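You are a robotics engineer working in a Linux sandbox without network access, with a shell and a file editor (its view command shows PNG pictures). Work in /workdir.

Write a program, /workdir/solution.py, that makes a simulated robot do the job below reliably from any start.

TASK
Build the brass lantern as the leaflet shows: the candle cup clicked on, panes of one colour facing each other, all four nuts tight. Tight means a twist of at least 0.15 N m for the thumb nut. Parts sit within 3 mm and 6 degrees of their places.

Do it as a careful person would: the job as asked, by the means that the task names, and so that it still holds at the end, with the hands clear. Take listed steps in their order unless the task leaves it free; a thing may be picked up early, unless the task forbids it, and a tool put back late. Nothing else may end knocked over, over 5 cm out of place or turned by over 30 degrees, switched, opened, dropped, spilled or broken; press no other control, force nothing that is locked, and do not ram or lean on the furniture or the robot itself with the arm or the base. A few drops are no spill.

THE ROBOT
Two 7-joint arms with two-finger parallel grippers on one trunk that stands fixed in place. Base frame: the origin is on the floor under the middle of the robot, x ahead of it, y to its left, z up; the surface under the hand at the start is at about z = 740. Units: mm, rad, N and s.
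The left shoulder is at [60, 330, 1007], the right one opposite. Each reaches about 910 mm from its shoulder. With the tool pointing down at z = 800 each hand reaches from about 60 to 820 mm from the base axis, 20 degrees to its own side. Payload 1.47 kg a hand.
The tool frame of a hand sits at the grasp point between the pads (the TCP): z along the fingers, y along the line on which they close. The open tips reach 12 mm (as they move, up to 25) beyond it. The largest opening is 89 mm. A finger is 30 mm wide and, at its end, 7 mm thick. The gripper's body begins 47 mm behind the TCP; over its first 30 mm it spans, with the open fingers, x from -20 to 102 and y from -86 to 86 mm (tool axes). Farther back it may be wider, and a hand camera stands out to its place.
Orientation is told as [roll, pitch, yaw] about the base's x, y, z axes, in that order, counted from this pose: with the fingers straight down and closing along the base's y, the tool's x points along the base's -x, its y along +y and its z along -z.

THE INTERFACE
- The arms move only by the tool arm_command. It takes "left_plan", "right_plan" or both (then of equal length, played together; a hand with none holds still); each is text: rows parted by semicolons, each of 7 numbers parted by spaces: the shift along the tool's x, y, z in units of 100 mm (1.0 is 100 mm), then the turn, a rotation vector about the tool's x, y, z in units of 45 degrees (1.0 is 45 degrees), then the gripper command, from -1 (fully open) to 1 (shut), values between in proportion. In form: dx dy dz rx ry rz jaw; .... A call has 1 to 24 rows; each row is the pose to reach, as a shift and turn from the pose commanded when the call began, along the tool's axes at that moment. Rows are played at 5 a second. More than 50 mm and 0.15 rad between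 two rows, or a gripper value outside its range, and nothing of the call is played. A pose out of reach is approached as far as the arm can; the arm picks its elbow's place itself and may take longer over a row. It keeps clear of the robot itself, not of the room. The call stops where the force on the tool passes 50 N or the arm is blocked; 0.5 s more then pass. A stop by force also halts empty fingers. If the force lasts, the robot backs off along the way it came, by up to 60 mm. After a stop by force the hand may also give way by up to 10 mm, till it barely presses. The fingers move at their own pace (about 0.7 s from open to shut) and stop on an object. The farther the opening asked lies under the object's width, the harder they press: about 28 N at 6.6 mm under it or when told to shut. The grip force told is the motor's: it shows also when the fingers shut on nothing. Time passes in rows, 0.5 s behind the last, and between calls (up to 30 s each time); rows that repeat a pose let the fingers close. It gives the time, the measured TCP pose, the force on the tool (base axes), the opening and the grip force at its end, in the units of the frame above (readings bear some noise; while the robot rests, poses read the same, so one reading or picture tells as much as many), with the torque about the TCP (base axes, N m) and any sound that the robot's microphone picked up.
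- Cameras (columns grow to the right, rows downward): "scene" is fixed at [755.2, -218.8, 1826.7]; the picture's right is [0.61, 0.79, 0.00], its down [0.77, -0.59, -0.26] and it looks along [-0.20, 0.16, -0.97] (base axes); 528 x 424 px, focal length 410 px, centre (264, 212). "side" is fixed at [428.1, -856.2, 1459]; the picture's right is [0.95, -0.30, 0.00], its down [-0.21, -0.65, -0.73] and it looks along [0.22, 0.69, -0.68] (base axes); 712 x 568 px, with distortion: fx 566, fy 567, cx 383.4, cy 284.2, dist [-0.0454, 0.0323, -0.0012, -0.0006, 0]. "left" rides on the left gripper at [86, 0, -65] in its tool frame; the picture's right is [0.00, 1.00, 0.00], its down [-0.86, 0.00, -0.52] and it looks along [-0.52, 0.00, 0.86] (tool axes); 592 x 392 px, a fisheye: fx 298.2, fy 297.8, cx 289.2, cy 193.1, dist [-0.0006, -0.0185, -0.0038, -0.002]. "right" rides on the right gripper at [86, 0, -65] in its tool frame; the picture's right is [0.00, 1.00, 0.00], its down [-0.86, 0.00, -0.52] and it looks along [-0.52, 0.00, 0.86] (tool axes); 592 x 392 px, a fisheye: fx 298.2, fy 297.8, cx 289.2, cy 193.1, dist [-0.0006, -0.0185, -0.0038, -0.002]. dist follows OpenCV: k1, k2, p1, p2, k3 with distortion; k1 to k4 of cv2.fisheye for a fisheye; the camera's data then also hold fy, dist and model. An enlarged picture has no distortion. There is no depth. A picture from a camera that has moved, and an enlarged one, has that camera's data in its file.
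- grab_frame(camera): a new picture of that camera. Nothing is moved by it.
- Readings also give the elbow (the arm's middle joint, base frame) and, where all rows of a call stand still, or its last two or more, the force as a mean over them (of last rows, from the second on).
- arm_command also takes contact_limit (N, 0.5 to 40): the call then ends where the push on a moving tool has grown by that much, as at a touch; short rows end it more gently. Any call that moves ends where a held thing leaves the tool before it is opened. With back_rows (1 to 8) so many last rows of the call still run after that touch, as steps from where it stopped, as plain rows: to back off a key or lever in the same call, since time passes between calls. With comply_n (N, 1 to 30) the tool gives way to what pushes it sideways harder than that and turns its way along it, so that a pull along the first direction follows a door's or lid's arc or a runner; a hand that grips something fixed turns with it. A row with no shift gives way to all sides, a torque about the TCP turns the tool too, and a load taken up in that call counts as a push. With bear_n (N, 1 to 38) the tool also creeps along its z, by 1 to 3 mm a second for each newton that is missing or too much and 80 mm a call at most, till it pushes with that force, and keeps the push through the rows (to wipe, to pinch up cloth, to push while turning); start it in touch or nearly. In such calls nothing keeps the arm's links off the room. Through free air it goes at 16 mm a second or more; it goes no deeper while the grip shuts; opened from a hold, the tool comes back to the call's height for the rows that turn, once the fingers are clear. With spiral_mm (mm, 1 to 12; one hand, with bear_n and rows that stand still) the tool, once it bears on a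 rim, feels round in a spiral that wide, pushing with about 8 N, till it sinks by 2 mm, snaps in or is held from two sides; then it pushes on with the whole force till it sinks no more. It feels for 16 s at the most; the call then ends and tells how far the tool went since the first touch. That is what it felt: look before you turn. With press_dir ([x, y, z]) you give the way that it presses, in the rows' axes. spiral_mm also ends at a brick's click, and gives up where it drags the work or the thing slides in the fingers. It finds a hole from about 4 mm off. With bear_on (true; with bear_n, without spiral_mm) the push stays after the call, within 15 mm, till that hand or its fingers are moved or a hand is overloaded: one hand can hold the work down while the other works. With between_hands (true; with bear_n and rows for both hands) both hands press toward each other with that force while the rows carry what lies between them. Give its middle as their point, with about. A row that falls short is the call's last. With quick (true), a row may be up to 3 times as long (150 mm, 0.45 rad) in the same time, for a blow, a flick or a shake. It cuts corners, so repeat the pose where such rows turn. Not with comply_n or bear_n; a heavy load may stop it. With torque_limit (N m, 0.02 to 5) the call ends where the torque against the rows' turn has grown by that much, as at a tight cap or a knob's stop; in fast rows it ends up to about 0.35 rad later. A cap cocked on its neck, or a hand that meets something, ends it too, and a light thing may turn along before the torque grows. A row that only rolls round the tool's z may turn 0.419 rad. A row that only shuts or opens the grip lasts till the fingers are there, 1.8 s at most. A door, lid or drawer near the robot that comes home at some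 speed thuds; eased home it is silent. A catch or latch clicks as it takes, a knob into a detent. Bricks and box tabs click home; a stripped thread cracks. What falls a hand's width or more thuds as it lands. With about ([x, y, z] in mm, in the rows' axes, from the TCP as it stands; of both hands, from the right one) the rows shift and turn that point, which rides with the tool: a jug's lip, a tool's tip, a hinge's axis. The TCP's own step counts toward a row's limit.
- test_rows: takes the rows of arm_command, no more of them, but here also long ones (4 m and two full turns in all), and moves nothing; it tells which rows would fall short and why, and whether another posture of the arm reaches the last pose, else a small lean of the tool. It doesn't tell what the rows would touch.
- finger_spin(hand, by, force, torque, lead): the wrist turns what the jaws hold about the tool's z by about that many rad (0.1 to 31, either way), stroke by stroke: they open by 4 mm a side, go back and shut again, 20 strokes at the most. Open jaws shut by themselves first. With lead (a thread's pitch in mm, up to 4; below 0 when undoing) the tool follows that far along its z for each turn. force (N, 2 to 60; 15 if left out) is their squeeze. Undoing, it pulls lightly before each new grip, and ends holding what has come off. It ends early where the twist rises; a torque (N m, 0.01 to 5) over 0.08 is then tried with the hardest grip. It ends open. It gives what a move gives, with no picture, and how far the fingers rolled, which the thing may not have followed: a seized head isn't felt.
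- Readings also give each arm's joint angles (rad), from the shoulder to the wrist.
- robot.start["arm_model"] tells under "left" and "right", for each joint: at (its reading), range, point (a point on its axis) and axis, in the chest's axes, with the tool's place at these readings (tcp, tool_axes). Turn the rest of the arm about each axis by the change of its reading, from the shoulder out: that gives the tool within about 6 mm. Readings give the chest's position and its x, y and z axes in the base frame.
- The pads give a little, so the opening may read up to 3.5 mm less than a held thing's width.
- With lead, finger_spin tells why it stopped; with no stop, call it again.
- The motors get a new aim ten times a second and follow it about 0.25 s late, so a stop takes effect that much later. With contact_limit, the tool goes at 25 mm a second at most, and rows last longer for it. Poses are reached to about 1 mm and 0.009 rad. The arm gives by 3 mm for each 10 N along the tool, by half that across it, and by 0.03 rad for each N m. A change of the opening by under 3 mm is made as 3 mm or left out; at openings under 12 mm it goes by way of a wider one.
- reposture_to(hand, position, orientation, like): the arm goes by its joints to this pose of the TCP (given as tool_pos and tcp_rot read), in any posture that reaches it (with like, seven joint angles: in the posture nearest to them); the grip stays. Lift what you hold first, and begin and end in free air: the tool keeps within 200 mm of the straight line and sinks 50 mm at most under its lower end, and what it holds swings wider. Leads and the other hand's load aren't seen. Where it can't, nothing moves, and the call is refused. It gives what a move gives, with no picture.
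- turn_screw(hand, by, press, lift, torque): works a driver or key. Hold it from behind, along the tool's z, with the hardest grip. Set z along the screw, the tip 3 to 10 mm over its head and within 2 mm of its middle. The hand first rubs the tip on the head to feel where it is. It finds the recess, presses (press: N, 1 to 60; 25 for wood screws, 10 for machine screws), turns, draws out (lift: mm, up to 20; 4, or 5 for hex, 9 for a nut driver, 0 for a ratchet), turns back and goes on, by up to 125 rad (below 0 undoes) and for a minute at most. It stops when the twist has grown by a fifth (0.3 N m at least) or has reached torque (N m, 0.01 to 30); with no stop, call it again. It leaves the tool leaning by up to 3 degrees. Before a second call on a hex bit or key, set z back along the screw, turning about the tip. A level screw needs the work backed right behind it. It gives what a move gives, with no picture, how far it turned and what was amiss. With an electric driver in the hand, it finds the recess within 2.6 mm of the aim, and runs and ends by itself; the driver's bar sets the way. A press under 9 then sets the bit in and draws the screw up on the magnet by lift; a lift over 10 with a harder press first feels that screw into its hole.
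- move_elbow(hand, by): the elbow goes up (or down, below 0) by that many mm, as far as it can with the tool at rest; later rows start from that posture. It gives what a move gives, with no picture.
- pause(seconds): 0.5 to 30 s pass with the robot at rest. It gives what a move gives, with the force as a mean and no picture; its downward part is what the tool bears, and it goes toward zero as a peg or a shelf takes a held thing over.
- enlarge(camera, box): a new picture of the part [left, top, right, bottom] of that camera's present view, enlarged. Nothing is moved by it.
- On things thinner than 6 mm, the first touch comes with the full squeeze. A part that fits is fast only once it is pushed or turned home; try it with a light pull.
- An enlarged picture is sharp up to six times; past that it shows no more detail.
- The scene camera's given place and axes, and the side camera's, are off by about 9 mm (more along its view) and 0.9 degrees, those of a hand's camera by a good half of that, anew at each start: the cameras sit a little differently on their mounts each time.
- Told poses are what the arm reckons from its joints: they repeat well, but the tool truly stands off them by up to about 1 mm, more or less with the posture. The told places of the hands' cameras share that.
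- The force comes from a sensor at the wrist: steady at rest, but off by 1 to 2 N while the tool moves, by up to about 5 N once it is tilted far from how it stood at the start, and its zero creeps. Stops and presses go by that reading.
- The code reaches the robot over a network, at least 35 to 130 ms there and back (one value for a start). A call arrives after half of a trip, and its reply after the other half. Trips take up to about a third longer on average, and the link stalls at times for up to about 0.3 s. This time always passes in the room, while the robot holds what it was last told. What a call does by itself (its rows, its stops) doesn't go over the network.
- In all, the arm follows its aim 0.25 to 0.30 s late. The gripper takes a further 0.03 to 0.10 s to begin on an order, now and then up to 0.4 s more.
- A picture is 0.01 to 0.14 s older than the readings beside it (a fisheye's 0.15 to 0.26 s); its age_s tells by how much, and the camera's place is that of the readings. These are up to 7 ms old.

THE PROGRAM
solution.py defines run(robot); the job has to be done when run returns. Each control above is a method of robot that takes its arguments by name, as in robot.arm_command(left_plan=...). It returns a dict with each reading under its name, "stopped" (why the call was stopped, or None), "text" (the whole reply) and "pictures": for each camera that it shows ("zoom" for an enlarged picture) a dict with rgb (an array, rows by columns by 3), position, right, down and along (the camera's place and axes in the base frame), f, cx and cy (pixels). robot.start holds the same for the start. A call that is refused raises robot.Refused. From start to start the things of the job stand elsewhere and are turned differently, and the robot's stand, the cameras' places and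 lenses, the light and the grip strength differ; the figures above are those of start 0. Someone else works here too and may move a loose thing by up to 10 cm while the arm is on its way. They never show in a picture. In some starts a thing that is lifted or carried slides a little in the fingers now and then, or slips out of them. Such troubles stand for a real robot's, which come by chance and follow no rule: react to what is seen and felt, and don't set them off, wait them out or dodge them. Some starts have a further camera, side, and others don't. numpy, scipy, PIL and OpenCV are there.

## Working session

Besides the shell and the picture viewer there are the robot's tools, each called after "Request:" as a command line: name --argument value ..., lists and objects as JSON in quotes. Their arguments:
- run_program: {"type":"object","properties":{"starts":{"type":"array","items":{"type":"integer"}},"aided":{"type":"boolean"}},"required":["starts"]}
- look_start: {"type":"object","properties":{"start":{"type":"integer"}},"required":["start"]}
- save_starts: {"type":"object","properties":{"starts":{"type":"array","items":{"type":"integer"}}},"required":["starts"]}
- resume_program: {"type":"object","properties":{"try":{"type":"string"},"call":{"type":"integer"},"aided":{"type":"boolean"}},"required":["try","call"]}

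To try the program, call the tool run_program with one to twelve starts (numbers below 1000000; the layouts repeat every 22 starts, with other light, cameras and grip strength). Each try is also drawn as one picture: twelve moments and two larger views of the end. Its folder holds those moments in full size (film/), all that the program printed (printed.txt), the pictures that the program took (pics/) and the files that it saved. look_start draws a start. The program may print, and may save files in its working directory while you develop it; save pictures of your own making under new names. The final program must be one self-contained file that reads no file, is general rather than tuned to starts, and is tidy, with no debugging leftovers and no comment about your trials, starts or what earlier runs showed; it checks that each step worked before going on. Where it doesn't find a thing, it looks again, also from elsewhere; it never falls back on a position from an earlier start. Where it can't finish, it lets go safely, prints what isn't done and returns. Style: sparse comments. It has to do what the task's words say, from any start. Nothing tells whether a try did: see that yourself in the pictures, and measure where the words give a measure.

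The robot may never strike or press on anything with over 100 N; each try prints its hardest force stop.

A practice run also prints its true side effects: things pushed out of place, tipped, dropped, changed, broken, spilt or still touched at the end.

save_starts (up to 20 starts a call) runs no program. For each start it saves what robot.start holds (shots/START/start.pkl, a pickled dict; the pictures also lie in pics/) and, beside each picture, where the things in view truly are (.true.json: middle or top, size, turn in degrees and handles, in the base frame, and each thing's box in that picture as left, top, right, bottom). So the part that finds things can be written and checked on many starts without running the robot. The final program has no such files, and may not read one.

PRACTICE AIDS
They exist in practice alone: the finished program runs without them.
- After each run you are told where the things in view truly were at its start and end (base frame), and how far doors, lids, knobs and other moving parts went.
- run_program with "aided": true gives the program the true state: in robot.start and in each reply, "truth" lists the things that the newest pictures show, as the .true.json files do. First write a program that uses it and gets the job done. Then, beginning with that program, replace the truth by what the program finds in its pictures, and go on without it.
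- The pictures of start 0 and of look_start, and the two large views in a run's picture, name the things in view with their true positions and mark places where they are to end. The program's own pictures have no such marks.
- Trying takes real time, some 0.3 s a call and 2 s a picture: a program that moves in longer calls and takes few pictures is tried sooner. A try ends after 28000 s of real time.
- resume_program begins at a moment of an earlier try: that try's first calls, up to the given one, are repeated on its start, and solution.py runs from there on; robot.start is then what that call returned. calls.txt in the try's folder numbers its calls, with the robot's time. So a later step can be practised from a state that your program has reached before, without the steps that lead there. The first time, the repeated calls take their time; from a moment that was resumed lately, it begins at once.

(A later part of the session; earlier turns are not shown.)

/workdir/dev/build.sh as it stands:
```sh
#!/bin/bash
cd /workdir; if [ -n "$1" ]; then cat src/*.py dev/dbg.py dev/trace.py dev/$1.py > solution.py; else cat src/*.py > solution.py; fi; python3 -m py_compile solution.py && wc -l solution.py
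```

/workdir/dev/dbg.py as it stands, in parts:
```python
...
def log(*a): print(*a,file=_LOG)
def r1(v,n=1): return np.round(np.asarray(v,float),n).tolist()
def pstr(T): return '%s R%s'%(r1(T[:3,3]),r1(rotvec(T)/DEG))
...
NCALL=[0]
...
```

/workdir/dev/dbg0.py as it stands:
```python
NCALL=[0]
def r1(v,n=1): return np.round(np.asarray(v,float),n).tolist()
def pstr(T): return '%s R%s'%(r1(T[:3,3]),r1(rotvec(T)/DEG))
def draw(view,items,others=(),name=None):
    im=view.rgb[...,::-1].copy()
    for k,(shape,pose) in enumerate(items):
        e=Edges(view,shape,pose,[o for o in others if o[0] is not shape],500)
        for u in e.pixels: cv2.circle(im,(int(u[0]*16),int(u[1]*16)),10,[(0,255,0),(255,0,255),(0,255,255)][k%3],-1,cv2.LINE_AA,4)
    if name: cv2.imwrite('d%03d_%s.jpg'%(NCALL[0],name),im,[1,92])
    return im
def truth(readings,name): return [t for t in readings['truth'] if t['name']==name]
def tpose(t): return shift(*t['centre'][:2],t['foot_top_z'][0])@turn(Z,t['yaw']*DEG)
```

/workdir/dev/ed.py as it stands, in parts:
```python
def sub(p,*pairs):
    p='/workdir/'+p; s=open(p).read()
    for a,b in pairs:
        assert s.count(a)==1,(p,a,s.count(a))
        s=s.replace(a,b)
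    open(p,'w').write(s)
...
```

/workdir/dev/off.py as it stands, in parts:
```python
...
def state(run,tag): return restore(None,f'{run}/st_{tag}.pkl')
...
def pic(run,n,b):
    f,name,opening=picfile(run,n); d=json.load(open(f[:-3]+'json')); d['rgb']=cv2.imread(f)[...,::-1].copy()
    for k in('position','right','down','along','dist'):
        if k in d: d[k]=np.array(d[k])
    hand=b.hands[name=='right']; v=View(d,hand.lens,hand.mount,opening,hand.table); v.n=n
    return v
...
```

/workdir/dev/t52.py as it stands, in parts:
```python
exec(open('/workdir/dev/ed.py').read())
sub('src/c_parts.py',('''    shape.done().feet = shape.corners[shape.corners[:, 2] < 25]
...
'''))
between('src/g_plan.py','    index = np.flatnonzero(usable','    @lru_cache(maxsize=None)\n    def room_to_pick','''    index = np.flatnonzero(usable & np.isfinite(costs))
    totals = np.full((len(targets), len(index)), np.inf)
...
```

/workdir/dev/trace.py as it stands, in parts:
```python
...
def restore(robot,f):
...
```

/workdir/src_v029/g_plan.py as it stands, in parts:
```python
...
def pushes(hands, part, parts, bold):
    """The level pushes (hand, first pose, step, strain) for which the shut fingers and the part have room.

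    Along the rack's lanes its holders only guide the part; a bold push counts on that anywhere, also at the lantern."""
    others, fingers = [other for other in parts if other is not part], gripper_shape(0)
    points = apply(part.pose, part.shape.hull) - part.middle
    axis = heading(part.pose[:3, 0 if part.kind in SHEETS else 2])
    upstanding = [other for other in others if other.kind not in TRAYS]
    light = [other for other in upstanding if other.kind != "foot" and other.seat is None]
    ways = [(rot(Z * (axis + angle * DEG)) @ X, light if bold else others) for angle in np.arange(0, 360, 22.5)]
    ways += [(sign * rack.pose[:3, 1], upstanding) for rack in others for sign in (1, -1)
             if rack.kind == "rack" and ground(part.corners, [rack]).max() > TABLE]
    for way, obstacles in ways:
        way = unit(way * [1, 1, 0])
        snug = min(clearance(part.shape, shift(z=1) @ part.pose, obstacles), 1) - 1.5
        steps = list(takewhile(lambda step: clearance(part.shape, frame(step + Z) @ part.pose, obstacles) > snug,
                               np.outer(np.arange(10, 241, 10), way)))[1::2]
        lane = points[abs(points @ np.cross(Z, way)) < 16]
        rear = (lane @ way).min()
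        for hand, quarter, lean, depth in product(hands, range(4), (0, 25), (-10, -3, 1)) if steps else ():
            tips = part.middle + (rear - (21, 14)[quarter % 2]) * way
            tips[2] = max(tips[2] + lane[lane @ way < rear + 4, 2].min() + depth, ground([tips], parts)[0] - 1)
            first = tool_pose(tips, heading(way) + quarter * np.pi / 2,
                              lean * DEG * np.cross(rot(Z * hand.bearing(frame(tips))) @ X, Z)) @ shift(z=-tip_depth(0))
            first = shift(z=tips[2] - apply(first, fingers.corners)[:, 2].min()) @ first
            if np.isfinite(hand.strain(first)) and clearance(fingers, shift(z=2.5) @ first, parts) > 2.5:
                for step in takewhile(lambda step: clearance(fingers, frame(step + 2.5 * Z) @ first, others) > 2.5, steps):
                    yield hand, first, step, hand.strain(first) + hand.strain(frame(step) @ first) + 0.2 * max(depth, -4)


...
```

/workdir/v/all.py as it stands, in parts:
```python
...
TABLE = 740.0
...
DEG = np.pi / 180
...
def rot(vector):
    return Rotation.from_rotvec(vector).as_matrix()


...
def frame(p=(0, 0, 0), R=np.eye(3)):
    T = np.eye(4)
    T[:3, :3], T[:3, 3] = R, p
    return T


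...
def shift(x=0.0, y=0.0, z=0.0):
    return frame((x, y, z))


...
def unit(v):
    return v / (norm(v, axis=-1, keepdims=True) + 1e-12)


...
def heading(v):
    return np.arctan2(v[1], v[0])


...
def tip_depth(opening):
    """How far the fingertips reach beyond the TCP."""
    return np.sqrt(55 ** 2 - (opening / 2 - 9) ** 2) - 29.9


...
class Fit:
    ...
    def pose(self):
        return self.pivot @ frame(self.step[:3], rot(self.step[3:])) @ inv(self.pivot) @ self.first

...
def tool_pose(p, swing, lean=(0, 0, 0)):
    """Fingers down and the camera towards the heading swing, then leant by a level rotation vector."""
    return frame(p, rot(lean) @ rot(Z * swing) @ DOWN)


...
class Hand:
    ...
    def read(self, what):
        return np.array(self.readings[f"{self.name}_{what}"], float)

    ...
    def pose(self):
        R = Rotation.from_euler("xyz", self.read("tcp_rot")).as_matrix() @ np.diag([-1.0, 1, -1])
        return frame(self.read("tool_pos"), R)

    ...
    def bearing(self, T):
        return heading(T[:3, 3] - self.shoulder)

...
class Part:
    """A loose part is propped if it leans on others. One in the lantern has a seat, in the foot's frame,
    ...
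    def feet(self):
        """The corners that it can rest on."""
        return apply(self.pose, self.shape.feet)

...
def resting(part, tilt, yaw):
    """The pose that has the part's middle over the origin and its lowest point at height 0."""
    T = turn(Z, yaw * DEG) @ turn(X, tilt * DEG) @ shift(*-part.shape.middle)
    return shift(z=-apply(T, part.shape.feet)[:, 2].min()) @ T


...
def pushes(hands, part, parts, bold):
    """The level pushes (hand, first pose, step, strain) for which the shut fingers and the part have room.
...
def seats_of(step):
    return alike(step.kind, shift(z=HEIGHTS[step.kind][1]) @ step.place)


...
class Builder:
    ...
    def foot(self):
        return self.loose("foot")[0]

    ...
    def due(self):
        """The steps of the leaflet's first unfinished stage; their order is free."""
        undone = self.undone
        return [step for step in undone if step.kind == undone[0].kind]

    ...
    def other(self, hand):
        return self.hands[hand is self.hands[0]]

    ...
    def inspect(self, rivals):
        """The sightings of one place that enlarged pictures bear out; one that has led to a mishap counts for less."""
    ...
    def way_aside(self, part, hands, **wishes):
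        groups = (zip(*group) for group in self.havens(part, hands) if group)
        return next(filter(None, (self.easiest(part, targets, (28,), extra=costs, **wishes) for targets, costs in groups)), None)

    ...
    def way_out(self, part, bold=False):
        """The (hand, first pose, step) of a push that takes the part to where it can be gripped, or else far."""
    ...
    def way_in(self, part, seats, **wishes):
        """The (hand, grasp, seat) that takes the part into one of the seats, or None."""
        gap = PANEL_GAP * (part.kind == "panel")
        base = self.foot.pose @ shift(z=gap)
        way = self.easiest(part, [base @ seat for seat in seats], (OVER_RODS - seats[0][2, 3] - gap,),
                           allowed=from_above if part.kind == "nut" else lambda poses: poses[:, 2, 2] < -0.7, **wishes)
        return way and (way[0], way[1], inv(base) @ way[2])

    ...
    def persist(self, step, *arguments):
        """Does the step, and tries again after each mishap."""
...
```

```bash
cd /workdir; cat > dev/t63.py <<'E'
exec(open('/workdir/dev/off.py').read())
run='029_start123'
b=state(run,'reg105'); print(ST['extra'])
iv=[pic(run,n,b) for n in (108,110,112)]
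b.look_round=lambda *a:iv
p=Part('cup','brass'); p.pose=frame(np.array([617,-73,757])-p.shape.middle); t=time.time(); got=b.inspect([p])
b.parts.append(p); b.tries=0
for q in b.parts: print(q.kind,r1(q.middle),end='; ')
print()
step=b.due[0]; print(step.kind)
for bold in (False,True):
    o={}
    for h,first,st,strain in pushes(b.hands,p,b.parts,bold):
        k=round(heading(st)/DEG); o[k]=max(o.get(k,0),round(norm(st)))
    print(bold,o)
def chain(p):
    out=[]
    for _ in range(4):
        w=b.way_in(p,seats_of(step))
        if w: out.append('in'); break
        w=b.way_aside(p,b.hands)
        if not w: out.append('NONE'); break
        p.pose=w[2]; out.append('aside tilt %.0f z%.0f lean %.0f'%(np.arccos(np.clip(p.pose[2,2],-1,1))/DEG,p.feet[:,2].min(),np.arccos(-(p.pose@w[1].pose)[2,2])/DEG))
        if p.pose[2,2]<.5: p.pose=shift(z=TABLE-p.feet[:,2].min())@p.pose
    return out
place=(690,-50)
for yaw in range(0,360,45):
    p.pose=shift(*place[:2],TABLE)@resting(p,107.9,yaw); t=time.time(); print(yaw,chain(p),round(time.time()-t,1))
E
python3 dev/t63.py; cat dev/e7.py; grep -n "" runs/029_start123/log.txt | sed -n 1,60p | cut -c1-200
```

```text
[99, 101, 103, 105]
board [655.5, -312.6, 762.5]; rack [651.0, 259.6, 751.5]; foot [567.4, 2.8, 815.5]; roof [694.0, -388.9, 787.3]; post [731.7, -248.4, 805.0]; post [661.9, -247.0, 805.6]; post [663.2, -180.5, 804.1]; post [733.1, -182.4, 804.7]; candle [572.2, -239.7, 779.5]; pane [620.0, 320.7, 785.0]; pane [751.9, 316.4, 785.0]; pane [554.0, 322.8, 785.0]; pane [685.9, 318.5, 785.0]; panel [616.1, 200.7, 767.0]; panel [682.0, 198.6, 767.0]; panel [748.0, 196.4, 767.0]; panel [550.1, 202.9, 767.0]; nut [670.2, -492.6, 755.3]; nut [569.3, -395.5, 767.3]; nut [584.2, -338.1, 763.7]; nut [553.9, -287.2, 763.6]; cup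 [616.8, -71.9, 758.9]; 
cup
False {}
True {101: 20, 123: 40, 146: 40, 168: 20, -169: 20}
0 ['aside tilt 90 z740 lean 0', 'aside tilt 0 z740 lean 50', 'in'] 4.5
45 ['aside tilt 90 z740 lean 15', 'aside tilt 0 z740 lean 50', 'in'] 3.6
90 ['aside tilt 90 z740 lean 15', 'aside tilt 0 z740 lean 50', 'in'] 3.9
135 ['aside tilt 90 z740 lean 30', 'aside tilt 0 z740 lean 50', 'in'] 3.8
180 ['aside tilt 90 z740 lean 15', 'aside tilt 0 z740 lean 50', 'in'] 4.0
225 ['aside tilt 90 z740 lean 15', 'aside tilt 0 z740 lean 50', 'in'] 4.2
270 ['aside tilt 90 z740 lean 15', 'aside tilt 0 z740 lean 50', 'in'] 4.1
315 ['aside tilt 90 z740 lean 0', 'aside tilt 0 z740 lean 50', 'in'] 4.0
def run(robot):
    try:
        b=restore(robot,'016_start7/st_m80.pkl'); h=b.hands[1]; part=h.load
        h.move(shift(z=15)@h.aim,still=2); A=h.aim
        for d in (0,.3,.6,.9,1.2,1.5,1.2,.9,.6,0):
            h.play([shift(d,0,0)@A]*2); p0=h.pose[:3,3]
            v=h.picture(b.foot.corners[b.foot.corners[:,2]<TABLE+40],12); T=Builder.lantern_in(b,[v])
            log('>> cmd',d,'read',r1(p0-A[:3,3],2),'after',r1(h.pose[:3,3]-A[:3,3],2),'cam',r1(v.tool[:3,3]-A[:3,3],2),'seen',r1(apply(inv(T),v.tool[:3,3])@b.foot.pose[:3,:3].T+b.foot.pose[:3,3]-A[:3,3],2))
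        C=shift(566.2-A[0,3],-5.2-A[1,3],0)@A
        for d in ((0,0),(.7,0),(1.4,0),(2.2,0),(3.2,0),(-1.4,0),(-2.2,0),(0,1.4),(0,-1.4),(0,2.4)):
            h.move(shift(*d,-6)@C,still=2); f0=h.read('force'); t0=h.read('torque')
            s=b.sink(h,840,(10,),12); log('>> d',d,'short',r1(s),r1(h.pose[:3,3]),'F',r1(h.read('force')-f0))
            if s>2:
                h.play([shift(z=-3)@h.aim]*3); log('>>    pressed',r1(h.pose[:3,3]),'F',r1(h.read('force')-f0),'T',r1(h.read('torque')-t0,2))
                h.play([shift(z=-3)@h.aim]*3); log('>>    pressed',r1(h.pose[:3,3]),'F',r1(h.read('force')-f0),'T',r1(h.read('torque')-t0,2))
            h.move(shift(z=858-h.aim[2,3])@h.aim,stride=8,still=2)
        v=h.picture(b.foot.corners); log('>>',b.readings['truth'][:3])
    except Exception as e:
        log(_tb.format_exc()); print(_tb.format_exc()[-500:])
1:  #1 4s/2 r arm_c n17  -> [353.5, -509.9, 1055.0] F[0.1, -0.3, 0.1] T[0.03, 0.02, 0.0] op88.8/0.1 q[-0.6, -0.5, 0.0, 2.2, 0.0, 1.4, 1.1]  e[0.2, -0.3, -0.1][-0.17, 0.07, -0.0]
2:  #2 8s/4 r arm_c n17  -> [349.9, -439.8, 1020.2] F[0.0, -0.2, 0.1] T[0.03, 0.01, 0.0] op88.8/0.0 q[-0.3, -0.6, -0.0, 2.4, -0.0, 1.3, 0.2]  e[-0.1, 0.2, 0.2][-0.2, 0.11, -0.09]
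3:  #3 13s/7 l arm_c n21  -> [497.6, 219.5, 1040.5] F[0.1, -0.1, 0.4] T[0.02, 0.01, 0.0] op88.8/0.2 q[0.5, -0.1, -0.2, 1.9, -0.1, 1.3, -1.2]  e[-0.3, 0.2, 0.4][0.09, -0.12, 0.05]
4:  #4 18s/9 l arm_c n20  -> [581.2, 283.2, 991.0] F[-0.1, -0.1, 0.5] T[0.01, -0.01, 0.0] op88.8/0.1 q[0.4, 0.2, -0.3, 1.7, -0.1, 1.3, 0.6]  e[-0.1, 0.6, -0.5][-0.01, 0.1, 0.16]
5:  #5 22s/12 l arm_c n20  -> [632.4, 322.1, 959.5] F[0.4, 0.0, 0.4] T[0.0, 0.06, 0.01] op88.8/0.0 q[0.5, 0.4, -0.5, 1.6, 0.0, 1.2, 1.7]  e[-0.3, 0.4, 0.1][-0.22, 0.08, 0.15]
6:  #7 26s/15 l arm_c n13  -> [645.3, 351.5, 961.8] F[-0.3, -0.1, -0.1] T[0.02, -0.04, 0.01] op88.8/0.0 q[0.4, 0.3, -0.4, 1.8, -0.0, 0.9, 0.9]  e[0.5, -0.7, 0.0][0.17, -0.28, -0.18]
7:  #8 29s/16 l arm_c n13  -> [656.0, 378.8, 963.6] F[-0.9, -0.2, -0.1] T[0.03, -0.12, 0.0] op88.8/0.0 q[0.2, 0.2, -0.3, 2.0, 0.0, 0.6, 0.1]  e[0.2, -0.5, 0.2][0.28, -0.07, -0.12]
8:  #10 31s/19 l arm_c n8  -> [636.0, 250.1, 956.8] F[-1.8, -0.1, 0.1] T[0.02, -0.21, 0.01] op88.8/0.1 q[0.4, 0.1, -0.3, 2.2, -0.3, 0.2, 0.4]  e[0.4, 0.1, 0.1][0.23, -0.18, -0.04]
9:  #12 35s/22 l arm_c n15  -> [638.1, 243.4, 958.3] F[-0.9, -0.4, 0.0] T[0.06, -0.12, 0.03] op88.8/0.1 q[0.2, 0.2, -0.1, 1.9, 0.1, 0.7, -0.8]  e[0.0, 0.1, -0.0][-0.26, -0.0, -0.01]
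10:  #13 38s/24 l arm_c n14  -> [639.6, 237.6, 959.0] F[-0.4, 0.0, 0.1] T[0.01, -0.06, 0.01] op88.8/0.1 q[0.1, 0.4, 0.0, 1.6, 0.2, 1.2, -1.5]  e[-0.4, -0.1, -0.4][0.09, 0.0, 0.01]
11:  #15 43s/30 l arm_c n20  -> [635.7, 73.5, 962.0] F[-1.8, -0.3, -0.4] T[0.03, -0.26, 0.08] op88.8/0.1 q[0.4, 0.3, -0.0, 1.9, 0.1, 0.5, -0.2]  e[-0.4, -0.3, 0.3][0.11, 0.18, -0.11]
12:  #17 49s/35 l arm_c n21  -> [349.9, 439.9, 1019.9] F[0.0, -0.3, 0.0] T[0.05, 0.01, 0.0] op88.8/0.1 q[0.0, -0.6, -0.3, 2.4, -0.2, 1.3, 0.3]  e[-0.1, -0.1, -0.1][0.06, -0.1, 0.09]
13:  #18 54s/38 r arm_c n20  -> [632.3, -341.1, 960.1] F[0.1, -0.2, -0.2] T[0.03, 0.01, 0.0] op88.8/0.0 q[-0.2, 0.4, 0.2, 1.6, -0.3, 1.3, 1.9]  e[-0.4, 0.6, 0.7][0.37, -0.07, -0.07]
14:  #20 59s/43 r arm_c n24  -> [656.6, -478.3, 963.5] F[0.0, -0.3, 0.0] T[0.03, 0.0, 0.0] op88.8/0.0 q[-0.6, 0.3, 0.4, 1.9, -0.2, 0.6, 0.3]  e[0.6, 0.3, 0.1][-0.14, -0.07, -0.07]
15:  #22 62s/46 r arm_c n11  -> [635.9, -329.9, 957.6] F[-0.2, -0.6, 0.3] T[0.08, 0.02, 0.04] op88.8/0.1 q[-0.5, 0.1, 0.5, 2.3, -0.1, 0.2, 0.1]  e[0.3, 0.1, 0.9][0.42, 0.11, 0.09]
16:  #24 66s/48 r arm_c n15  -> [638.3, -333.8, 959.0] F[0.0, -0.1, 0.0] T[0.01, 0.0, 0.0] op88.8/0.1 q[-0.7, 0.2, 0.7, 1.9, -0.1, 0.8, -0.8]  e[0.2, 0.4, 0.6][-0.03, -0.3, 0.05]
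17:  #25 69s/50 r arm_c n14  -> [639.5, -338.1, 959.8] F[-0.1, 0.1, 0.3] T[-0.02, -0.01, 0.0] op88.8/0.1 q[-0.7, 0.5, 0.8, 1.6, -0.2, 1.2, -1.5]  e[-0.5, -0.4, 0.4][-0.09, 0.11, 0.12]
18:  #27 74s/53 r arm_c n20  -> [635.8, -153.6, 961.8] F[-0.1, -0.5, 0.3] T[0.04, 0.01, 0.02] op88.8/0.1 q[-0.4, 0.2, 0.7, 2.0, -0.0, 0.5, -0.3]  e[-0.3, 0.2, 0.1][0.04, -0.06, 0.06]
19:  #29 77s/56 r arm_c n14  -> [651.2, -94.0, 961.8] F[0.1, 0.3, -0.5] T[-0.04, -0.02, -0.02] op88.8/0.0 q[0.1, 0.4, 0.4, 1.6, -0.4, 1.0, 1.0]  e[0.5, 0.1, -0.3][-0.15, -0.14, -0.01]
20:  #30 80s/58 r arm_c n13  -> [660.9, -49.7, 962.5] F[-0.1, 0.0, -0.2] T[0.0, -0.01, 0.01] op88.8/0.1 q[0.4, 0.7, 0.2, 1.0, -0.4, 1.4, 1.7]  e[-0.6, 0.2, 0.2][-0.31, -0.05, 0.29]
21:=== saved reg31 call 31 time 80.4 real 61 cpu 4 rss 224
22:  #32 108s/127 r arm_c n20  -> [671.5, -515.9, 912.3] F[-0.1, 0.1, -0.1] T[-0.01, -0.01, -0.01] op88.8/0.0 q[-0.3, 0.6, 0.1, 1.4, -0.2, 1.1, 1.3]  e[-0.4, 0.2, -0.5][-0.13, -0.12, 0.02]
23:  #34 113s/130 r arm_c n21  -> [663.9, -489.8, 914.4] F[-0.1, -0.2, 0.0] T[0.03, -0.01, 0.01] op88.8/0.0 q[-0.6, 0.4, 0.3, 1.9, -0.2, 0.6, 0.1]  e[0.1, 0.5, 0.0][-0.03, 0.31, -0.13]
24:  #36 118s/133 r arm_c n21  -> [683.9, -472.5, 912.2] F[0.0, -0.2, 0.0] T[0.02, 0.01, 0.0] op88.8/0.1 q[-0.7, 0.7, 0.6, 1.4, -0.2, 1.1, -1.1]  e[0.3, -0.5, -0.6][0.23, -0.02, -0.05]
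25:  inspect [670.0, -493.0, 755.0] [('nut', '', 1.04, 0.71, 't142')] 
26:  #38 124s/142 r arm_c n16  -> [625.0, -443.7, 913.1] F[0.2, -0.1, -0.1] T[0.0, 0.03, 0.0] op88.8/0.0 q[-0.5, 0.4, 0.4, 1.8, -0.2, 1.0, 0.2]  e[0.3, -0.5, 0.4][0.1, -0.25, -0.15]
27:  #39 128s/144 r arm_c n16  -> [574.8, -418.6, 912.1] F[0.1, -0.2, -0.3] T[0.01, 0.01, -0.01] op88.8/0.0 q[-0.3, 0.2, 0.2, 2.0, -0.3, 0.9, 1.4]  e[0.0, 0.1, -0.7][-0.08, -0.02, 0.21]
28:  #41 132s/147 r arm_c n21  -> [562.6, -394.1, 914.7] F[-0.5, -0.3, -0.1] T[0.03, -0.07, 0.02] op88.8/0.0 q[-0.4, -0.0, 0.3, 2.3, 0.0, 0.5, 0.0]  e[-0.8, 0.2, 0.3][0.08, -0.24, -0.26]
29:  #43 137s/150 r arm_c n21  -> [580.3, -374.1, 912.7] F[-0.2, -0.1, 0.1] T[0.01, -0.02, 0.0] op88.8/0.1 q[-0.5, 0.2, 0.4, 2.0, 0.1, 0.9, -1.3]  e[-0.3, -0.6, -0.1][0.18, -0.09, 0.02]
30:  inspect [569.0, -396.0, 767.0] [('nut', '', 0.99, 0.68, 't0'), ('cup', '', 0.68, 0.33, 't1')] 
31:  #45 143s/158 r arm_c n14  -> [579.7, -266.8, 912.4] F[-0.5, -0.1, -0.5] T[0.0, -0.04, -0.01] op88.8/0.0 q[-0.2, 0.2, 0.4, 2.0, -0.1, 0.9, 0.2]  e[-0.7, 0.2, -0.4][0.03, -0.0, -0.08]
32:  #46 146s/160 r arm_c n14  -> [580.1, -179.0, 913.0] F[-0.1, 0.3, -0.3] T[-0.04, -0.01, -0.01] op88.8/0.0 q[0.1, 0.3, 0.3, 1.9, -0.3, 1.0, 1.4]  e[-0.2, 0.1, 0.2][0.05, -0.1, -0.04]
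33:  #48 151s/163 r arm_c n21  -> [558.9, -161.9, 913.9] F[-0.2, -0.2, 0.1] T[0.02, -0.02, 0.01] op88.8/0.1 q[-0.1, 0.1, 0.4, 2.3, -0.1, 0.5, 0.0]  e[-0.5, 0.2, -0.5][-0.14, 0.08, -0.13]
34:  #50 156s/166 r arm_c n21  -> [566.2, -135.9, 913.1] F[-0.2, 0.0, 0.0] T[-0.01, -0.02, 0.0] op88.8/0.0 q[-0.2, 0.3, 0.6, 1.9, -0.0, 0.9, -1.2]  e[0.4, 0.0, 0.3][-0.09, 0.11, 0.24]
35:  inspect [565.0, -160.0, 765.0] [('cup', '', 0.81, 0.56, 't1'), ('nut', '', 0.78, 0.2, 't10')] 
36:  #52 162s/174 r arm_c n19  -> [579.9, -256.4, 912.1] F[-0.1, 0.0, -0.2] T[-0.01, -0.01, 0.0] op88.8/0.0 q[-0.1, 0.2, 0.3, 1.9, -0.1, 1.0, 0.2]  e[0.0, -0.1, -0.7][-0.06, 0.1, 0.09]
37:  #53 166s/176 r arm_c n19  -> [592.1, -361.0, 912.7] F[-0.1, 0.2, -0.6] T[-0.06, -0.02, 0.0] op88.8/0.0 q[-0.1, 0.2, 0.1, 1.9, -0.2, 0.9, 1.4]  e[0.1, 0.1, -0.1][0.05, 0.14, 0.22]
38:  #55 171s/180 r arm_c n21  -> [577.8, -338.1, 914.1] F[-0.4, 0.0, -0.3] T[-0.01, -0.07, -0.01] op88.8/0.0 q[-0.2, 0.0, 0.2, 2.3, 0.0, 0.5, -0.0]  e[-0.2, 0.0, -0.3][0.27, -0.0, 0.01]
39:  #57 176s/183 r arm_c n21  -> [593.0, -315.7, 912.3] F[-0.2, 0.0, -0.1] T[0.0, -0.03, -0.01] op88.8/0.1 q[-0.3, 0.2, 0.2, 2.0, 0.1, 0.9, -1.3]  e[0.2, -0.1, -0.5][0.13, -0.23, -0.04]
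40:  inspect [584.0, -338.0, 764.0] [('nut', '', 0.69, 0.6, 't90')] 
41:  #59 181s/187 r arm_c n17  -> [576.7, -312.2, 912.5] F[-0.3, 0.2, -0.1] T[-0.02, -0.04, 0.0] op88.8/0.0 q[-0.1, 0.2, 0.1, 2.0, -0.0, 0.9, 0.2]  e[0.1, 0.0, -0.2][0.14, 0.01, -0.01]
42:  #60 185s/189 r arm_c n16  -> [563.9, -309.2, 912.8] F[-0.3, 0.2, -0.5] T[-0.05, -0.05, 0.01] op88.8/0.2 q[0.1, 0.1, 0.0, 2.1, -0.2, 0.9, 1.4]  e[0.1, 0.4, 0.0][-0.13, -0.06, 0.22]
43:  #62 190s/192 r arm_c n21  -> [547.9, -288.2, 914.6] F[-0.5, 0.1, -0.1] T[-0.02, -0.07, 0.0] op88.8/0.0 q[0.0, -0.1, 0.0, 2.4, 0.0, 0.5, -0.0]  e[0.4, -0.1, 0.2][0.1, 0.13, -0.18]
44:  #64 195s/196 r arm_c n21  -> [560.0, -264.1, 912.9] F[-0.3, 0.0, -0.2] T[-0.01, -0.04, -0.01] op88.8/0.0 q[0.0, 0.1, 0.0, 2.1, 0.2, 0.9, -1.4]  e[0.1, 0.1, 0.1][-0.22, -0.06, 0.01]
45:  inspect [554.0, -287.0, 764.0] [('nut', '', 0.62, 0.52, 't89')] 
46:  register post 137.0s
47:    P board wood  [655.5, -312.6, 762.5] 0.98 tilt 0 
48:    P rack wood  [651.0, 259.6, 751.5] 0.65 tilt 0 
49:    P foot brass  [740.9, 8.6, 816.2] 0.76 tilt 0 
50:    P roof brass  [694.0, -388.9, 787.3] 0.87 tilt 0 
51:    P post dark  [731.7, -248.4, 805.0] 0.88 tilt 0 
52:    P post dark  [661.9, -247.0, 805.6] 0.86 tilt 0 
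53:    P post dark  [663.2, -180.5, 804.1] 0.85 tilt 0 
54:    P post dark  [733.1, -182.4, 804.7] 0.84 tilt 0 
55:    P candle white  [572.2, -239.7, 779.5] 1.00 tilt 0 
56:    P pane blue  [620.0, 320.7, 785.0] 0.77 tilt 0 
57:    P pane blue  [751.9, 316.4, 785.0] 0.73 tilt 0 
58:    P pane orange  [554.0, 322.8, 785.0] 0.85 tilt 0 
59:    P pane orange  [685.9, 318.5, 785.0] 0.63 tilt 0 
60:    P panel brass  [616.1, 200.7, 767.0] 0.64 tilt 0 
```

```bash
cd /workdir; python3 - <<'E'
exec(open('dev/ed.py').read())
sub('src/g_plan.py',('''    for way, obstacles in ways:
''','''    lantern = [other for other in others if other.kind == "foot" and norm(other.middle - part.middle) < 190]
    ways += [(sign * edge, others) for foot in lantern for edge in foot.pose[:3, :2].T for sign in (1, -1)]
    leans = [(hand, 25 * DEG * unit(np.cross(pointing, Z))) for hand in hands
             for pointing in (-Z, part.middle - hand.shoulder, *(foot.middle - part.middle for foot in lantern))]
    for way, obstacles in ways:
'''),
('''        for hand, quarter, lean, depth in product(hands, range(4), (0, 25), (-10, -3, 1)) if steps else ():
''','''        for (hand, lean), quarter, depth in product(leans, range(4), (-10, -3, 1)) if steps else ():
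'''),
('''            first = tool_pose(tips, heading(way) + quarter * np.pi / 2,
                              lean * DEG * np.cross(rot(Z * hand.bearing(frame(tips))) @ X, Z)) @ shift(z=-tip_depth(0))
''','''            first = tool_pose(tips, heading(way) + quarter * np.pi / 2, lean) @ shift(z=-tip_depth(0))
'''))
E
cat > dev/t64.py <<'E'
exec(open('/workdir/dev/off.py').read())
run='029_start123'
b=state(run,'reg105'); print(ST['extra'])
iv=[pic(run,n,b) for n in (108,110,112)]
b.look_round=lambda *a:iv
p=Part('cup','brass'); p.pose=frame(np.array([617,-73,757])-p.shape.middle); t=time.time(); got=b.inspect([p])
b.parts.append(p); b.tries=0
for bold in (False,True):
    o={}
    for h,first,st,strain in pushes(b.hands,p,b.parts,bold):
        k=round(heading(st)/DEG); o[k]=max(o.get(k,0),round(norm(st)))
    print(bold,o)
t=time.time(); h,first,st=b.way_out(p); print(h.name,pstr(first),st,time.time()-t)
E
python3 dev/t64.py; cat dev/e5.py; cat dev/e15.py; sed -n 1,200p dev/trace.py
```

```text
[99, 101, 103, 105]
False {-147: 20, -124: 40, -142: 20}
True {101: 20, 123: 40, 146: 40, 168: 20, -169: 60, -147: 20, -124: 40, -142: 20}
right [643.8, -49.2, 784.3] R[-137.1, -72.5, 3.4] [-22.49467069 -33.07551649   0.        ] 5.26401948928833
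_ps=Builder.persist
def _p2(self,*a):
    try: return _ps(self,*a)
    except Exception: log(_tb.format_exc()); raise
Builder.persist=_p2
exec(open('/workdir/dev/inject.py').read())
import os
START=int(os.getcwd().split('start')[-1])
RNG=np.random.default_rng(START+4000)
CHANCE=dict(cup=.5,candle=.5,post=.2,panel=.25,pane=.25,roof=.5,nut=.25)
SEEN=set()
_lu=Builder.line_up
def _l2(self,hand,seat,depth):
    r=_lu(self,hand,seat,depth); key=len(self.undone); kind=hand.load.kind
    if key not in SEEN:
        SEEN.add(key)
        if RNG.random()<CHANCE[kind]: DROP[0]=int(RNG.integers(0,7)); log('DROP planned',kind,DROP[0])
    return r
Builder.line_up=_l2
_lo=Builder.lower
def _l3(self,*a):
    try: return _lo(self,*a)
    finally: DROP[0]=None
Builder.lower=_l3
_w=Builder.recover
def _quiet(self,m):
    import io,contextlib
    DROP[0]=None
    if NCALL[0]>900: raise RuntimeError('call cap')
    with contextlib.redirect_stdout(io.StringIO()): return _w(self,m)
Builder.recover=_quiet
_ps=Builder.persist
def _p2(self,*a):
    k=self.undone and self.undone[0].kind
    try: return _ps(self,*a)
    except Exception: log(_tb.format_exc()); raise
    finally:
        if self.tries: print(k,self.tries,'@%d'%NCALL[0],end='; ')
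Builder.persist=_p2

# ---- tracing
import traceback as _tb
_refine=Fit.refine
LASTFIT=[]
def _ref(self,*a,**k):
    r=_refine(self,*a,**k); LASTFIT.append(self); del LASTFIT[:-40]; return r
Fit.refine=_ref
_pic=Hand.picture
VIEWS=[]; PICLOG=open('views.txt','w',buffering=1)
def _p(self,*a,**k):
    v=_pic(self,*a,**k); v.n=NCALL[0]; VIEWS.append(v); del VIEWS[:-3]; print(NCALL[0],self.name,self.opening,file=PICLOG); return v
Hand.picture=_p
def _wrap(cls,name,after):
    f=getattr(cls,name)
    def g(self,*a,**k):
        t=_tm.time(); before=after(self,'pre',a,None)
        try: r=f(self,*a,**k)
        except Mishap as e:
            log('  !!',name,e); after(self,'fail',a,before); raise
        after(self,'post',a,(before,r,_tm.time()-t)); return r
    setattr(cls,name,g)
def tnear(b,part):
    tt=[t for t in b.readings.get('truth',[]) if KIND.get(t['name'])==part.kind]
    if not tt: return ''
    t=min(tt,key=lambda t:norm(t['centre']-part.middle)); return 'truth d%s yaw %s tilt %s z%s'%(r1(part.middle-t['centre']),t['yaw'],t['tilt'],t['foot_top_z'])
KIND={'lantern foot':'foot','short candle':'candle','corner post':'post','pierced panel':'panel','orange pane':'pane','blue pane':'pane','domed roof':'roof','candle cup':'cup'}
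def listing(b):
    for p in b.parts:
        if p.seat is None: log('    P',p.kind,p.colour,'propped'*p.propped,r1(p.middle),'%.2f'%p.score,'tilt %.0f'%(np.arccos(np.clip(p.pose[2,2],-1,1))/DEG),tnear(b,p))
    log('    missing',[(s.kind,s.colour,b.lacking(s.kind,s.colour)) for s in b.missing()])
def _sight(b,when,a,x):
    hand,part=a[:2]
    if when=='pre': return part.pose
    log('  sight',part.kind,pstr(part.pose),'scores',[round(float(f.score),2) for f in LASTFIT[-(4 if part.kind=='nut' else 1):]],tnear(b,part))
    draw(VIEWS[-1],[(part.shape,part.pose)],[(p.shape,p.pose) for p in b.parts if p is not part],part.kind)
_wrap(Builder,'sight',_sight)
def _lant(b,when,a,x):
    if when=='pre': return b.foot.pose
    f=LASTFIT[-1]; loads=[(h.load.shape,h.load.pose) for h in b.hands if h.load]
    log('  lantern',pstr(f.pose),'score %.2f'%f.score,'step',r1(f.step[:3]),r1(f.step[3:]/DEG,2),tnear(b,b.foot))
    it=[(f.shape,f.pose)]
    if f.score<0.45:
      for k,v in enumerate(a[0]): draw(v,it,it+loads,'lantern%d'%k)
_wrap(Builder,'lantern_in',_lant)
def _load(b,when,a,x):
    views,hand=a
    if when=='pre': return hand.in_hand
    f=max(LASTFIT[-2:],key=lambda f:f.score+0.05*(f is LASTFIT[-2])); log('  load score',[round(float(f.score),2) for f in LASTFIT[-2:]],'step',r1(f.step[:3],2),r1(f.step[3:]/DEG,2),'doubt',r1(f.doubt[:3],2),r1(f.doubt[3:]/DEG,2))
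    for k,v in enumerate(views): draw(v,[(f.shape,f.pose)],[],'load%d'%k)
_wrap(Builder,'sight_load',_load)
def _conf(b,when,a,x):
    hand,part,seat=a
    if when=='pre': return
    fs=[f for f in LASTFIT if f.shape is part.shape and f.views and f.views[-1] is VIEWS[-1]]
    if not fs: return
    f=max(fs,key=lambda f:f.score)
    log('  confirm',part.kind,[round(float(f.score),2) for f in fs[:8]],'best %.2f'%f.score,pstr(inv(b.foot.pose@seat)@f.pose),'n',[len(e.index) for e,_ in f.edges(500)],tnear(b,part))
    for k,v in enumerate(f.views): draw(v,[(f.shape,f.pose)],f.others,'confirm%d'%k)
_wrap(Builder,'confirm',_conf)
def _res(name):
    def h(b,when,a,x):
        if when=='post': log('  %s ->'%name,x[1] if name!='take' else (x[1][0].name,pstr(x[1][0].in_hand)),'%.1fs'%x[2])
    return h
def _meas(b,when,a,x):
    if when!='post': return
    part=a[0].load; tt=b.readings.get('truth',[])
    f=[t for t in tt if KIND.get(t['name'])=='foot']; p=[t for t in tt if KIND.get(t['name'])==part.kind]
    if f and p:
        t=min(p,key=lambda t:norm(t['centre']-part.middle)); d=(part.middle-b.foot.middle)-(np.array(t['centre'])-f[0]['centre'])
        log('  RELERR',part.kind,r1(d@np.array([unit(a[0].pose[:3,0]*[1,1,0]),unit(a[0].pose[:3,1]*[1,1,0]),Z]).T),'tilt',t['tilt'],'est %.1f'%(np.arccos(min(part.pose[2,2],1))/DEG))
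_wrap(Builder,'measure',_meas)
def _rack(b,when,a,x):
    if when=='pre': return
    f=LASTFIT[-1]; log('  rack score %.2f'%f.score,'step',r1(f.step[:3]),r1(f.step[3:]/DEG,2),'doubt',r1(f.doubt[:3],2))
_wrap(Builder,'sight_rack',_rack)
for _n in ('feel','take','screw_down','thread','lower','shove','set_aside','close_in'): _wrap(Builder,_n,_res(_n))
def _ho(b,when,a,x):
    log('HANDOVER',when,NCALL[0],a[0].kind,[h.name for h in a[2]],r1(a[0].middle),tnear(b,a[0]))
_wrap(Builder,'hand_over',_ho)
def _sh(b,when,a,x):
    log('SHOVE',when,NCALL[0],a[0].kind,r1(a[0].middle),tnear(b,a[0]))
_wrap(Builder,'shove',_sh)
def _insp(b,when,a,x):
    if when=='pre': return [(p.kind,'p'*p.propped,round(float(p.score),2)) for p in a[0]]
    if when=='post':
        log('  inspect',r1(a[0][0].middle,0),[(*w,round(float(p.score),2),'t%.0f'%(np.arccos(np.clip(p.pose[2,2],-1,1))/DEG)) for w,p in zip(x[0],a[0])],tnear(b,a[0][0]))
        p=max(a[0],key=lambda p:p.score); cv2.imwrite('d%03d_inspect.jpg'%NCALL[0],np.hstack([cv2.resize(draw(v,[(p.shape,p.pose)]),(400,400)) for v in VIEWS]))
_wrap(Builder,'inspect',_insp)
def _reg(b,when,a,x):
    if when=='pre': save(b,'reg%d'%NCALL[0],[v.n for v in a[0].views])
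    else: log('  register',when,x and '%.1fs'%x[2]); listing(b)
_wrap(Builder,'register',_reg)
def _rec(b,when,a,x):
    if when=='pre':
        log('MISHAP',NCALL[0],'try',b.tries,a[0]); print('mishap',NCALL[0],'%.0fs'%b.readings.get('time',0),a[0]); MISHAP[:]=[a[0]]; save(b,'m%d'%NCALL[0])
MISHAP=[]
_wrap(Builder,'recover',_rec)
def _pers(b,when,a,x):
    if when=='pre': log('STEP',len(b.built),a[0].__name__,a[1:3]); save(b,'%s%d'%(a[0].__name__[:3],len(b.built)))
_wrap(Builder,'persist',_pers)
_plan=plan
def plan(hand,part,*a,**k):
    t=_tm.time(); r=_plan(hand,part,*a,**k)
    log('  plan',hand.name,part.kind,r1(part.middle),r and ('cost %.2f'%r[0],pstr(r[1].pose),r[1].opening,'pick',r1(hand.posture(part.pose@r[1].pose),2),r1((part.pose@r[1].pose)[:3,2],2),'place',r1(hand.posture(r[2]@r[1].pose),2),r1((r[2]@r[1].pose)[:3,2],2)),'%.1fs'%(_tm.time()-t)); return r
def _enc(b,v):
    if isinstance(v,Part): return ('PART',b.parts.index(v) if v in b.parts else None)
    if isinstance(v,Grasp): return ('GRASP',tuple(v))
    return v
def _dec(b,v):
    if isinstance(v,tuple) and len(v)==2 and isinstance(v[0],str):
        if v[0]=='PART': return None if v[1] is None else b.parts[v[1]]
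        if v[0]=='GRASP': return Grasp(*v[1])
    return v
def save(b,tag,extra=None):
    st={'parts':[{k:v for k,v in p.__dict__.items() if k!='shape'} for p in b.parts],'n':NCALL[0],'extra':extra,'truth':b.readings.get('truth'),
        'readings':{k:v for k,v in b.readings.items() if k!='pictures'},'mishap':MISHAP and (str(MISHAP[0]),_enc(b,MISHAP[0].part)),
        'more':{k:_enc(b,v) for k,v in b.__dict__.items() if k not in('parts','hands','readings','robot','refuted') and not callable(v)},
        'hands':[{k:_enc(b,v) for k,v in h.__dict__.items() if k not in('robot','readings')} for h in b.hands]}
    for h in st['hands']: h['camera']=dict(h['camera'],rgb=h['camera']['rgb'].shape)
    _pk.dump(st,open('st_%s.pkl'%tag,'wb')); log('=== saved',tag,'call',NCALL[0],'time',b.readings.get('time'),'real %.0f'%(_tm.time()-_T0),'cpu %.0f rss %d'%(_tm.process_time(),__import__('resource').getrusage(0).ru_maxrss/1024))
def restore(robot,f):
    st=_pk.load(open('/workdir/runs/'+f,'rb')); b=Builder.__new__(Builder); b.robot=robot; b.readings=dict(st['readings']); b.parts=[]
    if robot: b.readings.update(robot.start)
    b.refuted=[]; b.searches=0; b.pushed=[]
    for d in st['parts']: p=Part(d['kind'],d['colour']); p.__dict__.update({k:v for k,v in d.items() if k!='home'}); b.parts.append(p)
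    b.hands=[]
    for d in st['hands']:
        if 'lens' in d: d['camera']=d.pop('lens'); d['lenses']=[LENS]
        h=Hand.__new__(Hand); h.drift=1.0; h.tare=0.0; h.__dict__.update({k:_dec(b,v) for k,v in d.items()}); h.robot=robot; h.readings=b.readings; b.hands.append(h)
        h.camera=dict(h.camera,rgb=np.zeros(h.camera['rgb'],np.uint8))
    NCALL[0]=st['n']; b.__dict__.update({k:_dec(b,v) for k,v in st['more'].items()})
    global ST; ST=st
    for p,d in zip(b.parts,st['parts']):
        if 'propped' not in d: p.propped=False
        if 'fast' not in d: p.fast=p.seat is not None
    if st['mishap']: MISHAP[:]=[Mishap(st['mishap'][0],_dec(b,st['mishap'][1]))]
    return b
```

```bash
cd /workdir; cat > dev/e16.py <<'E'
def run(robot):
    try:
        b=restore(robot,'029_start123/st_reg105.pkl')
        for _ in range(2): b.persist(b.fit_next)
        print([s.kind for s in b.undone][:2], NCALL[0])
    except Exception as e:
        log(_tb.format_exc()); print(_tb.format_exc()[-500:])
E
dev/build.sh e16; sed -n 100,108p runs/029_start123/calls.txt | cut -c1-100
```

```text
2484 solution.py
100 265.8 s arm_command
101 265.9 s grab_frame
102 270.5 s arm_command
103 270.6 s grab_frame
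104 275.0 s arm_command
105 275.1 s grab_frame
106 292.6 s arm_command
107 297.2 s arm_command
108 297.3 s enlarge
```

Request:
resume_program --try "029_start123" --call 105 --aided true

```text
start 123: the program ran to its end; ended at 580 s after 116 calls; force stops 0; side effects: none; picture: runs/030_start123/film.png
truly, at the start (base frame, mm): lantern foot middle [742.0, 8.0, 816.0], turned -174.0 degrees; short candle middle [572.0, -240.0, 779.0], turned -91.0 degrees; corner post middle [732.0, -249.0, 804.0], turned -91.0 degrees; pierced panel middle [550.0, 202.0, 767.0], turned -92.0 degrees; orange pane middle [552.0, 322.0, 785.0], turned -92.0 degrees; corner post middle [734.0, -183.0, 804.0], turned -91.0 degrees; pierced panel middle [616.0, 200.0, 767.0], turned -92.0 degrees; blue pane middle [622.0, 320.0, 785.0], turned -92.0 degrees; corner post middle [664.0, -181.0, 804.0], turned -91.0 degrees; pierced panel middle [682.0, 198.0, 767.0], turned -92.0 degrees; orange pane middle [684.0, 318.0, 785.0], turned -92.0 degrees; corner post middle [662.0, -247.0, 804.0], turned -91.0 degrees; pierced panel middle [748.0, 196.0, 767.0], turned -92.0 degrees; blue pane middle [750.0, 316.0, 785.0], turned -92.0 degrees; domed roof middle [694.0, -390.0, 786.0], turned -91.0 degrees; candle cup middle [565.0, -161.0, 762.0], turned 141.0 degrees
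truly, at the end (base frame, mm): lantern foot middle [568.0, 2.0, 816.0], turned -141.0 degrees; short candle middle [568.0, 2.0, 806.0], turned -67.0 degrees; corner post middle [732.0, -249.0, 804.0], turned -91.0 degrees; pierced panel middle [550.0, 202.0, 767.0], turned -92.0 degrees; orange pane middle [552.0, 322.0, 785.0], turned -92.0 degrees; corner post middle [734.0, -183.0, 804.0], turned -91.0 degrees; pierced panel middle [616.0, 200.0, 767.0], turned -92.0 degrees; blue pane middle [622.0, 320.0, 785.0], turned -92.0 degrees; corner post middle [664.0, -181.0, 804.0], turned -91.0 degrees; pierced panel middle [682.0, 198.0, 767.0], turned -92.0 degrees; orange pane middle [684.0, 318.0, 785.0], turned -92.0 degrees; corner post middle [662.0, -247.0, 804.0], turned -91.0 degrees; pierced panel middle [748.0, 196.0, 767.0], turned -92.0 degrees; blue pane middle [750.0, 316.0, 785.0], turned -92.0 degrees; domed roof middle [694.0, -390.0, 786.0], turned -91.0 degrees; candle cup middle [568.0, 2.0, 778.0], turned 82.0 degrees
mishap 153 432s the cup had to be pushed free
mishap 206 560s the candle didn't go in
['post', 'post'] 221
```

```bash
cd /workdir; grep -h "inspect" runs/029_start123/log.txt | cut -c1-260 | sed -n 6,30p; echo; grep -h "inspect" runs/02[5-9]_start*/log.txt | wc -l; grep -h "inspect" runs/030_start123/log.txt | cut -c1-260
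```

```text
  inspect [618.0, -71.0, 759.0] [('cup', '', 0.65, 0.29, 't91'), ('cup', 'p', 0.5, 0.15, 't172'), ('cup', 'p', 0.49, 0.15, 't171'), ('cup', 'p', 0.48, 0.14, 't171'), ('cup', 'p', 0.47, 0.14, 't174'), ('cup', 'p', 0.47, 0.12, 't176'), ('cup', 'p', 0.47, 0.13, '
  inspect [895.0, -338.0, 760.0] [('cup', '', 0.44, -0.03, 't90')] 
  inspect [886.0, -292.0, 760.0] [('cup', '', 0.42, 0.12, 't91')] 
  inspect [875.0, -174.0, 784.0] [('cup', 'p', 0.41, -0.06, 't149'), ('cup', 'p', 0.41, -0.06, 't149'), ('cup', 'p', 0.39, -0.03, 't152')] 
  inspect [896.0, -369.0, 760.0] [('cup', '', 0.36, -0.09, 't90')] 
  inspect [882.0, -192.0, 759.0] [('cup', '', 0.32, 0.07, 't90')] 
  inspect [619.0, -72.0, 760.0] [('cup', '', 0.64, 0.28, 't91'), ('cup', 'p', 0.4, 0.1, 't175')] 
  inspect [896.0, -338.0, 760.0] [('cup', '', 0.45, -0.02, 't90'), ('cup', 'p', 0.41, -0.13, 't94')] 
  inspect [890.0, -136.0, 775.0] [('cup', 'p', 0.43, -0.01, 't142'), ('cup', 'p', 0.42, 0.04, 't139'), ('cup', 'p', 0.41, -0.05, 't134')] 
  inspect [534.0, 225.0, 769.0] [('cup', '', 0.39, 0.1, 't105')] 
  inspect [887.0, -292.0, 759.0] [('cup', '', 0.38, 0.08, 't90')] 
  inspect [540.0, 199.0, 767.0] [('cup', '', 0.33, 0.11, 't85')] 
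  inspect [569.0, -395.0, 767.0] [('nut', '', 1.06, 0.68, 't0'), ('nut', 'p', 0.95, 0.63, 't0'), ('cup', '', 0.71, 0.34, 't1'), ('cup', 'p', 0.53, 0.19, 't8')] 
  inspect [670.0, -493.0, 756.0] [('nut', '', 1.02, 0.71, 't142'), ('nut', 'p', 0.88, 0.67, 't142')] 
  inspect [587.0, -339.0, 763.0] [('nut', '', 0.72, 0.58, 't90'), ('nut', 'p', 0.65, 0.54, 't90'), ('cup', '', 0.52, 0.34, 't87'), ('cup', 'p', 0.21, 0.01, 't164')] 
  inspect [556.0, -289.0, 764.0] [('nut', '', 0.65, 0.67, 't90')] 
  inspect [617.0, -71.0, 759.0] [('cup', '', 0.65, 0.29, 't90'), ('cup', 'p', 0.48, 0.01, 't91')] 
  inspect [893.0, -344.0, 768.0] [('cup', 'p', 0.45, -0.14, 't150')] 
  inspect [885.0, -132.0, 781.0] [('cup', 'p', 0.45, -0.02, 't137'), ('cup', 'p', 0.44, -0.02, 't136'), ('cup', 'p', 0.42, -0.05, 't133'), ('cup', 'p', 0.42, -0.05, 't134')] 
  inspect [889.0, -290.0, 753.0] [('cup', 'p', 0.27, -0.13, 't155'), ('cup', 'p', 0.18, -0.18, 't149'), ('cup', 'p', 0.18, -0.18, 't149'), ('cup', 'p', 0.17, -0.21, 't150')] 
  inspect [569.0, -395.0, 767.0] [('nut', '', 1.02, 0.64, 't0'), ('nut', 'p', 0.92, 0.6, 't0'), ('cup', '', 0.7, 0.29, 't1'), ('cup', 'p', 0.43, 0.07, 't18')] 
  inspect [670.0, -493.0, 756.0] [('nut', '', 0.99, 0.67, 't142'), ('nut', 'p', 0.85, 0.62, 't142')] 
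  inspect [587.0, -339.0, 763.0] [('nut', '', 0.74, 0.62, 't90'), ('nut', 'p', 0.66, 0.58, 't90'), ('nut', 'p', 0.66, 0.58, 't90'), ('nut', 'p', 0.66, 0.58, 't90'), ('nut', 'p', 0.66, 0.59, 't90'), ('nut', 'p', 0.66, 0.58, 't90'), ('nut', 'p', 0.65, 0.58, 't90
  inspect [556.0, -289.0, 763.0] [('nut', '', 0.6, 0.64, 't90'), ('cup', '', 0.44, 0.2, 't90')] 
  inspect [618.0, -72.0, 760.0] [('cup', '', 0.58, 0.29, 't91'), ('cup', 'p', 0.44, 0.1, 't165')] 

537
  inspect [617.0, -72.0, 759.0] [('cup', '', 0.7, 0.66, 't107'), ('nut', '', 0.6, 0.22, 't90'), ('cup', 'p', 0.56, 0.63, 't108'), ('nut', 'p', 0.46, 0.14, 't11')] truth d[-0.2, 1.2, 1.9] yaw 141.0 tilt 108 z[731.0, 783.0]
  inspect [556.0, -289.0, 764.0] [('nut', '', 0.57, 0.7, 't90'), ('nut', 'p', 0.53, 0.66, 't90')] 
  inspect [586.0, -108.0, 756.0] [('cup', '', 0.94, 0.76, 't0'), ('cup', 'p', 0.9, 0.72, 't0'), ('cup', 'p', 0.89, 0.72, 't0'), ('cup', 'p', 0.89, 0.72, 't0'), ('cup', 'p', 0.89, 0.72, 't0'), ('cup', 'p', 0.89, 0.72, 't0'), ('cup', 'p', 0.89, 0.72, 't0'), ('cu
```

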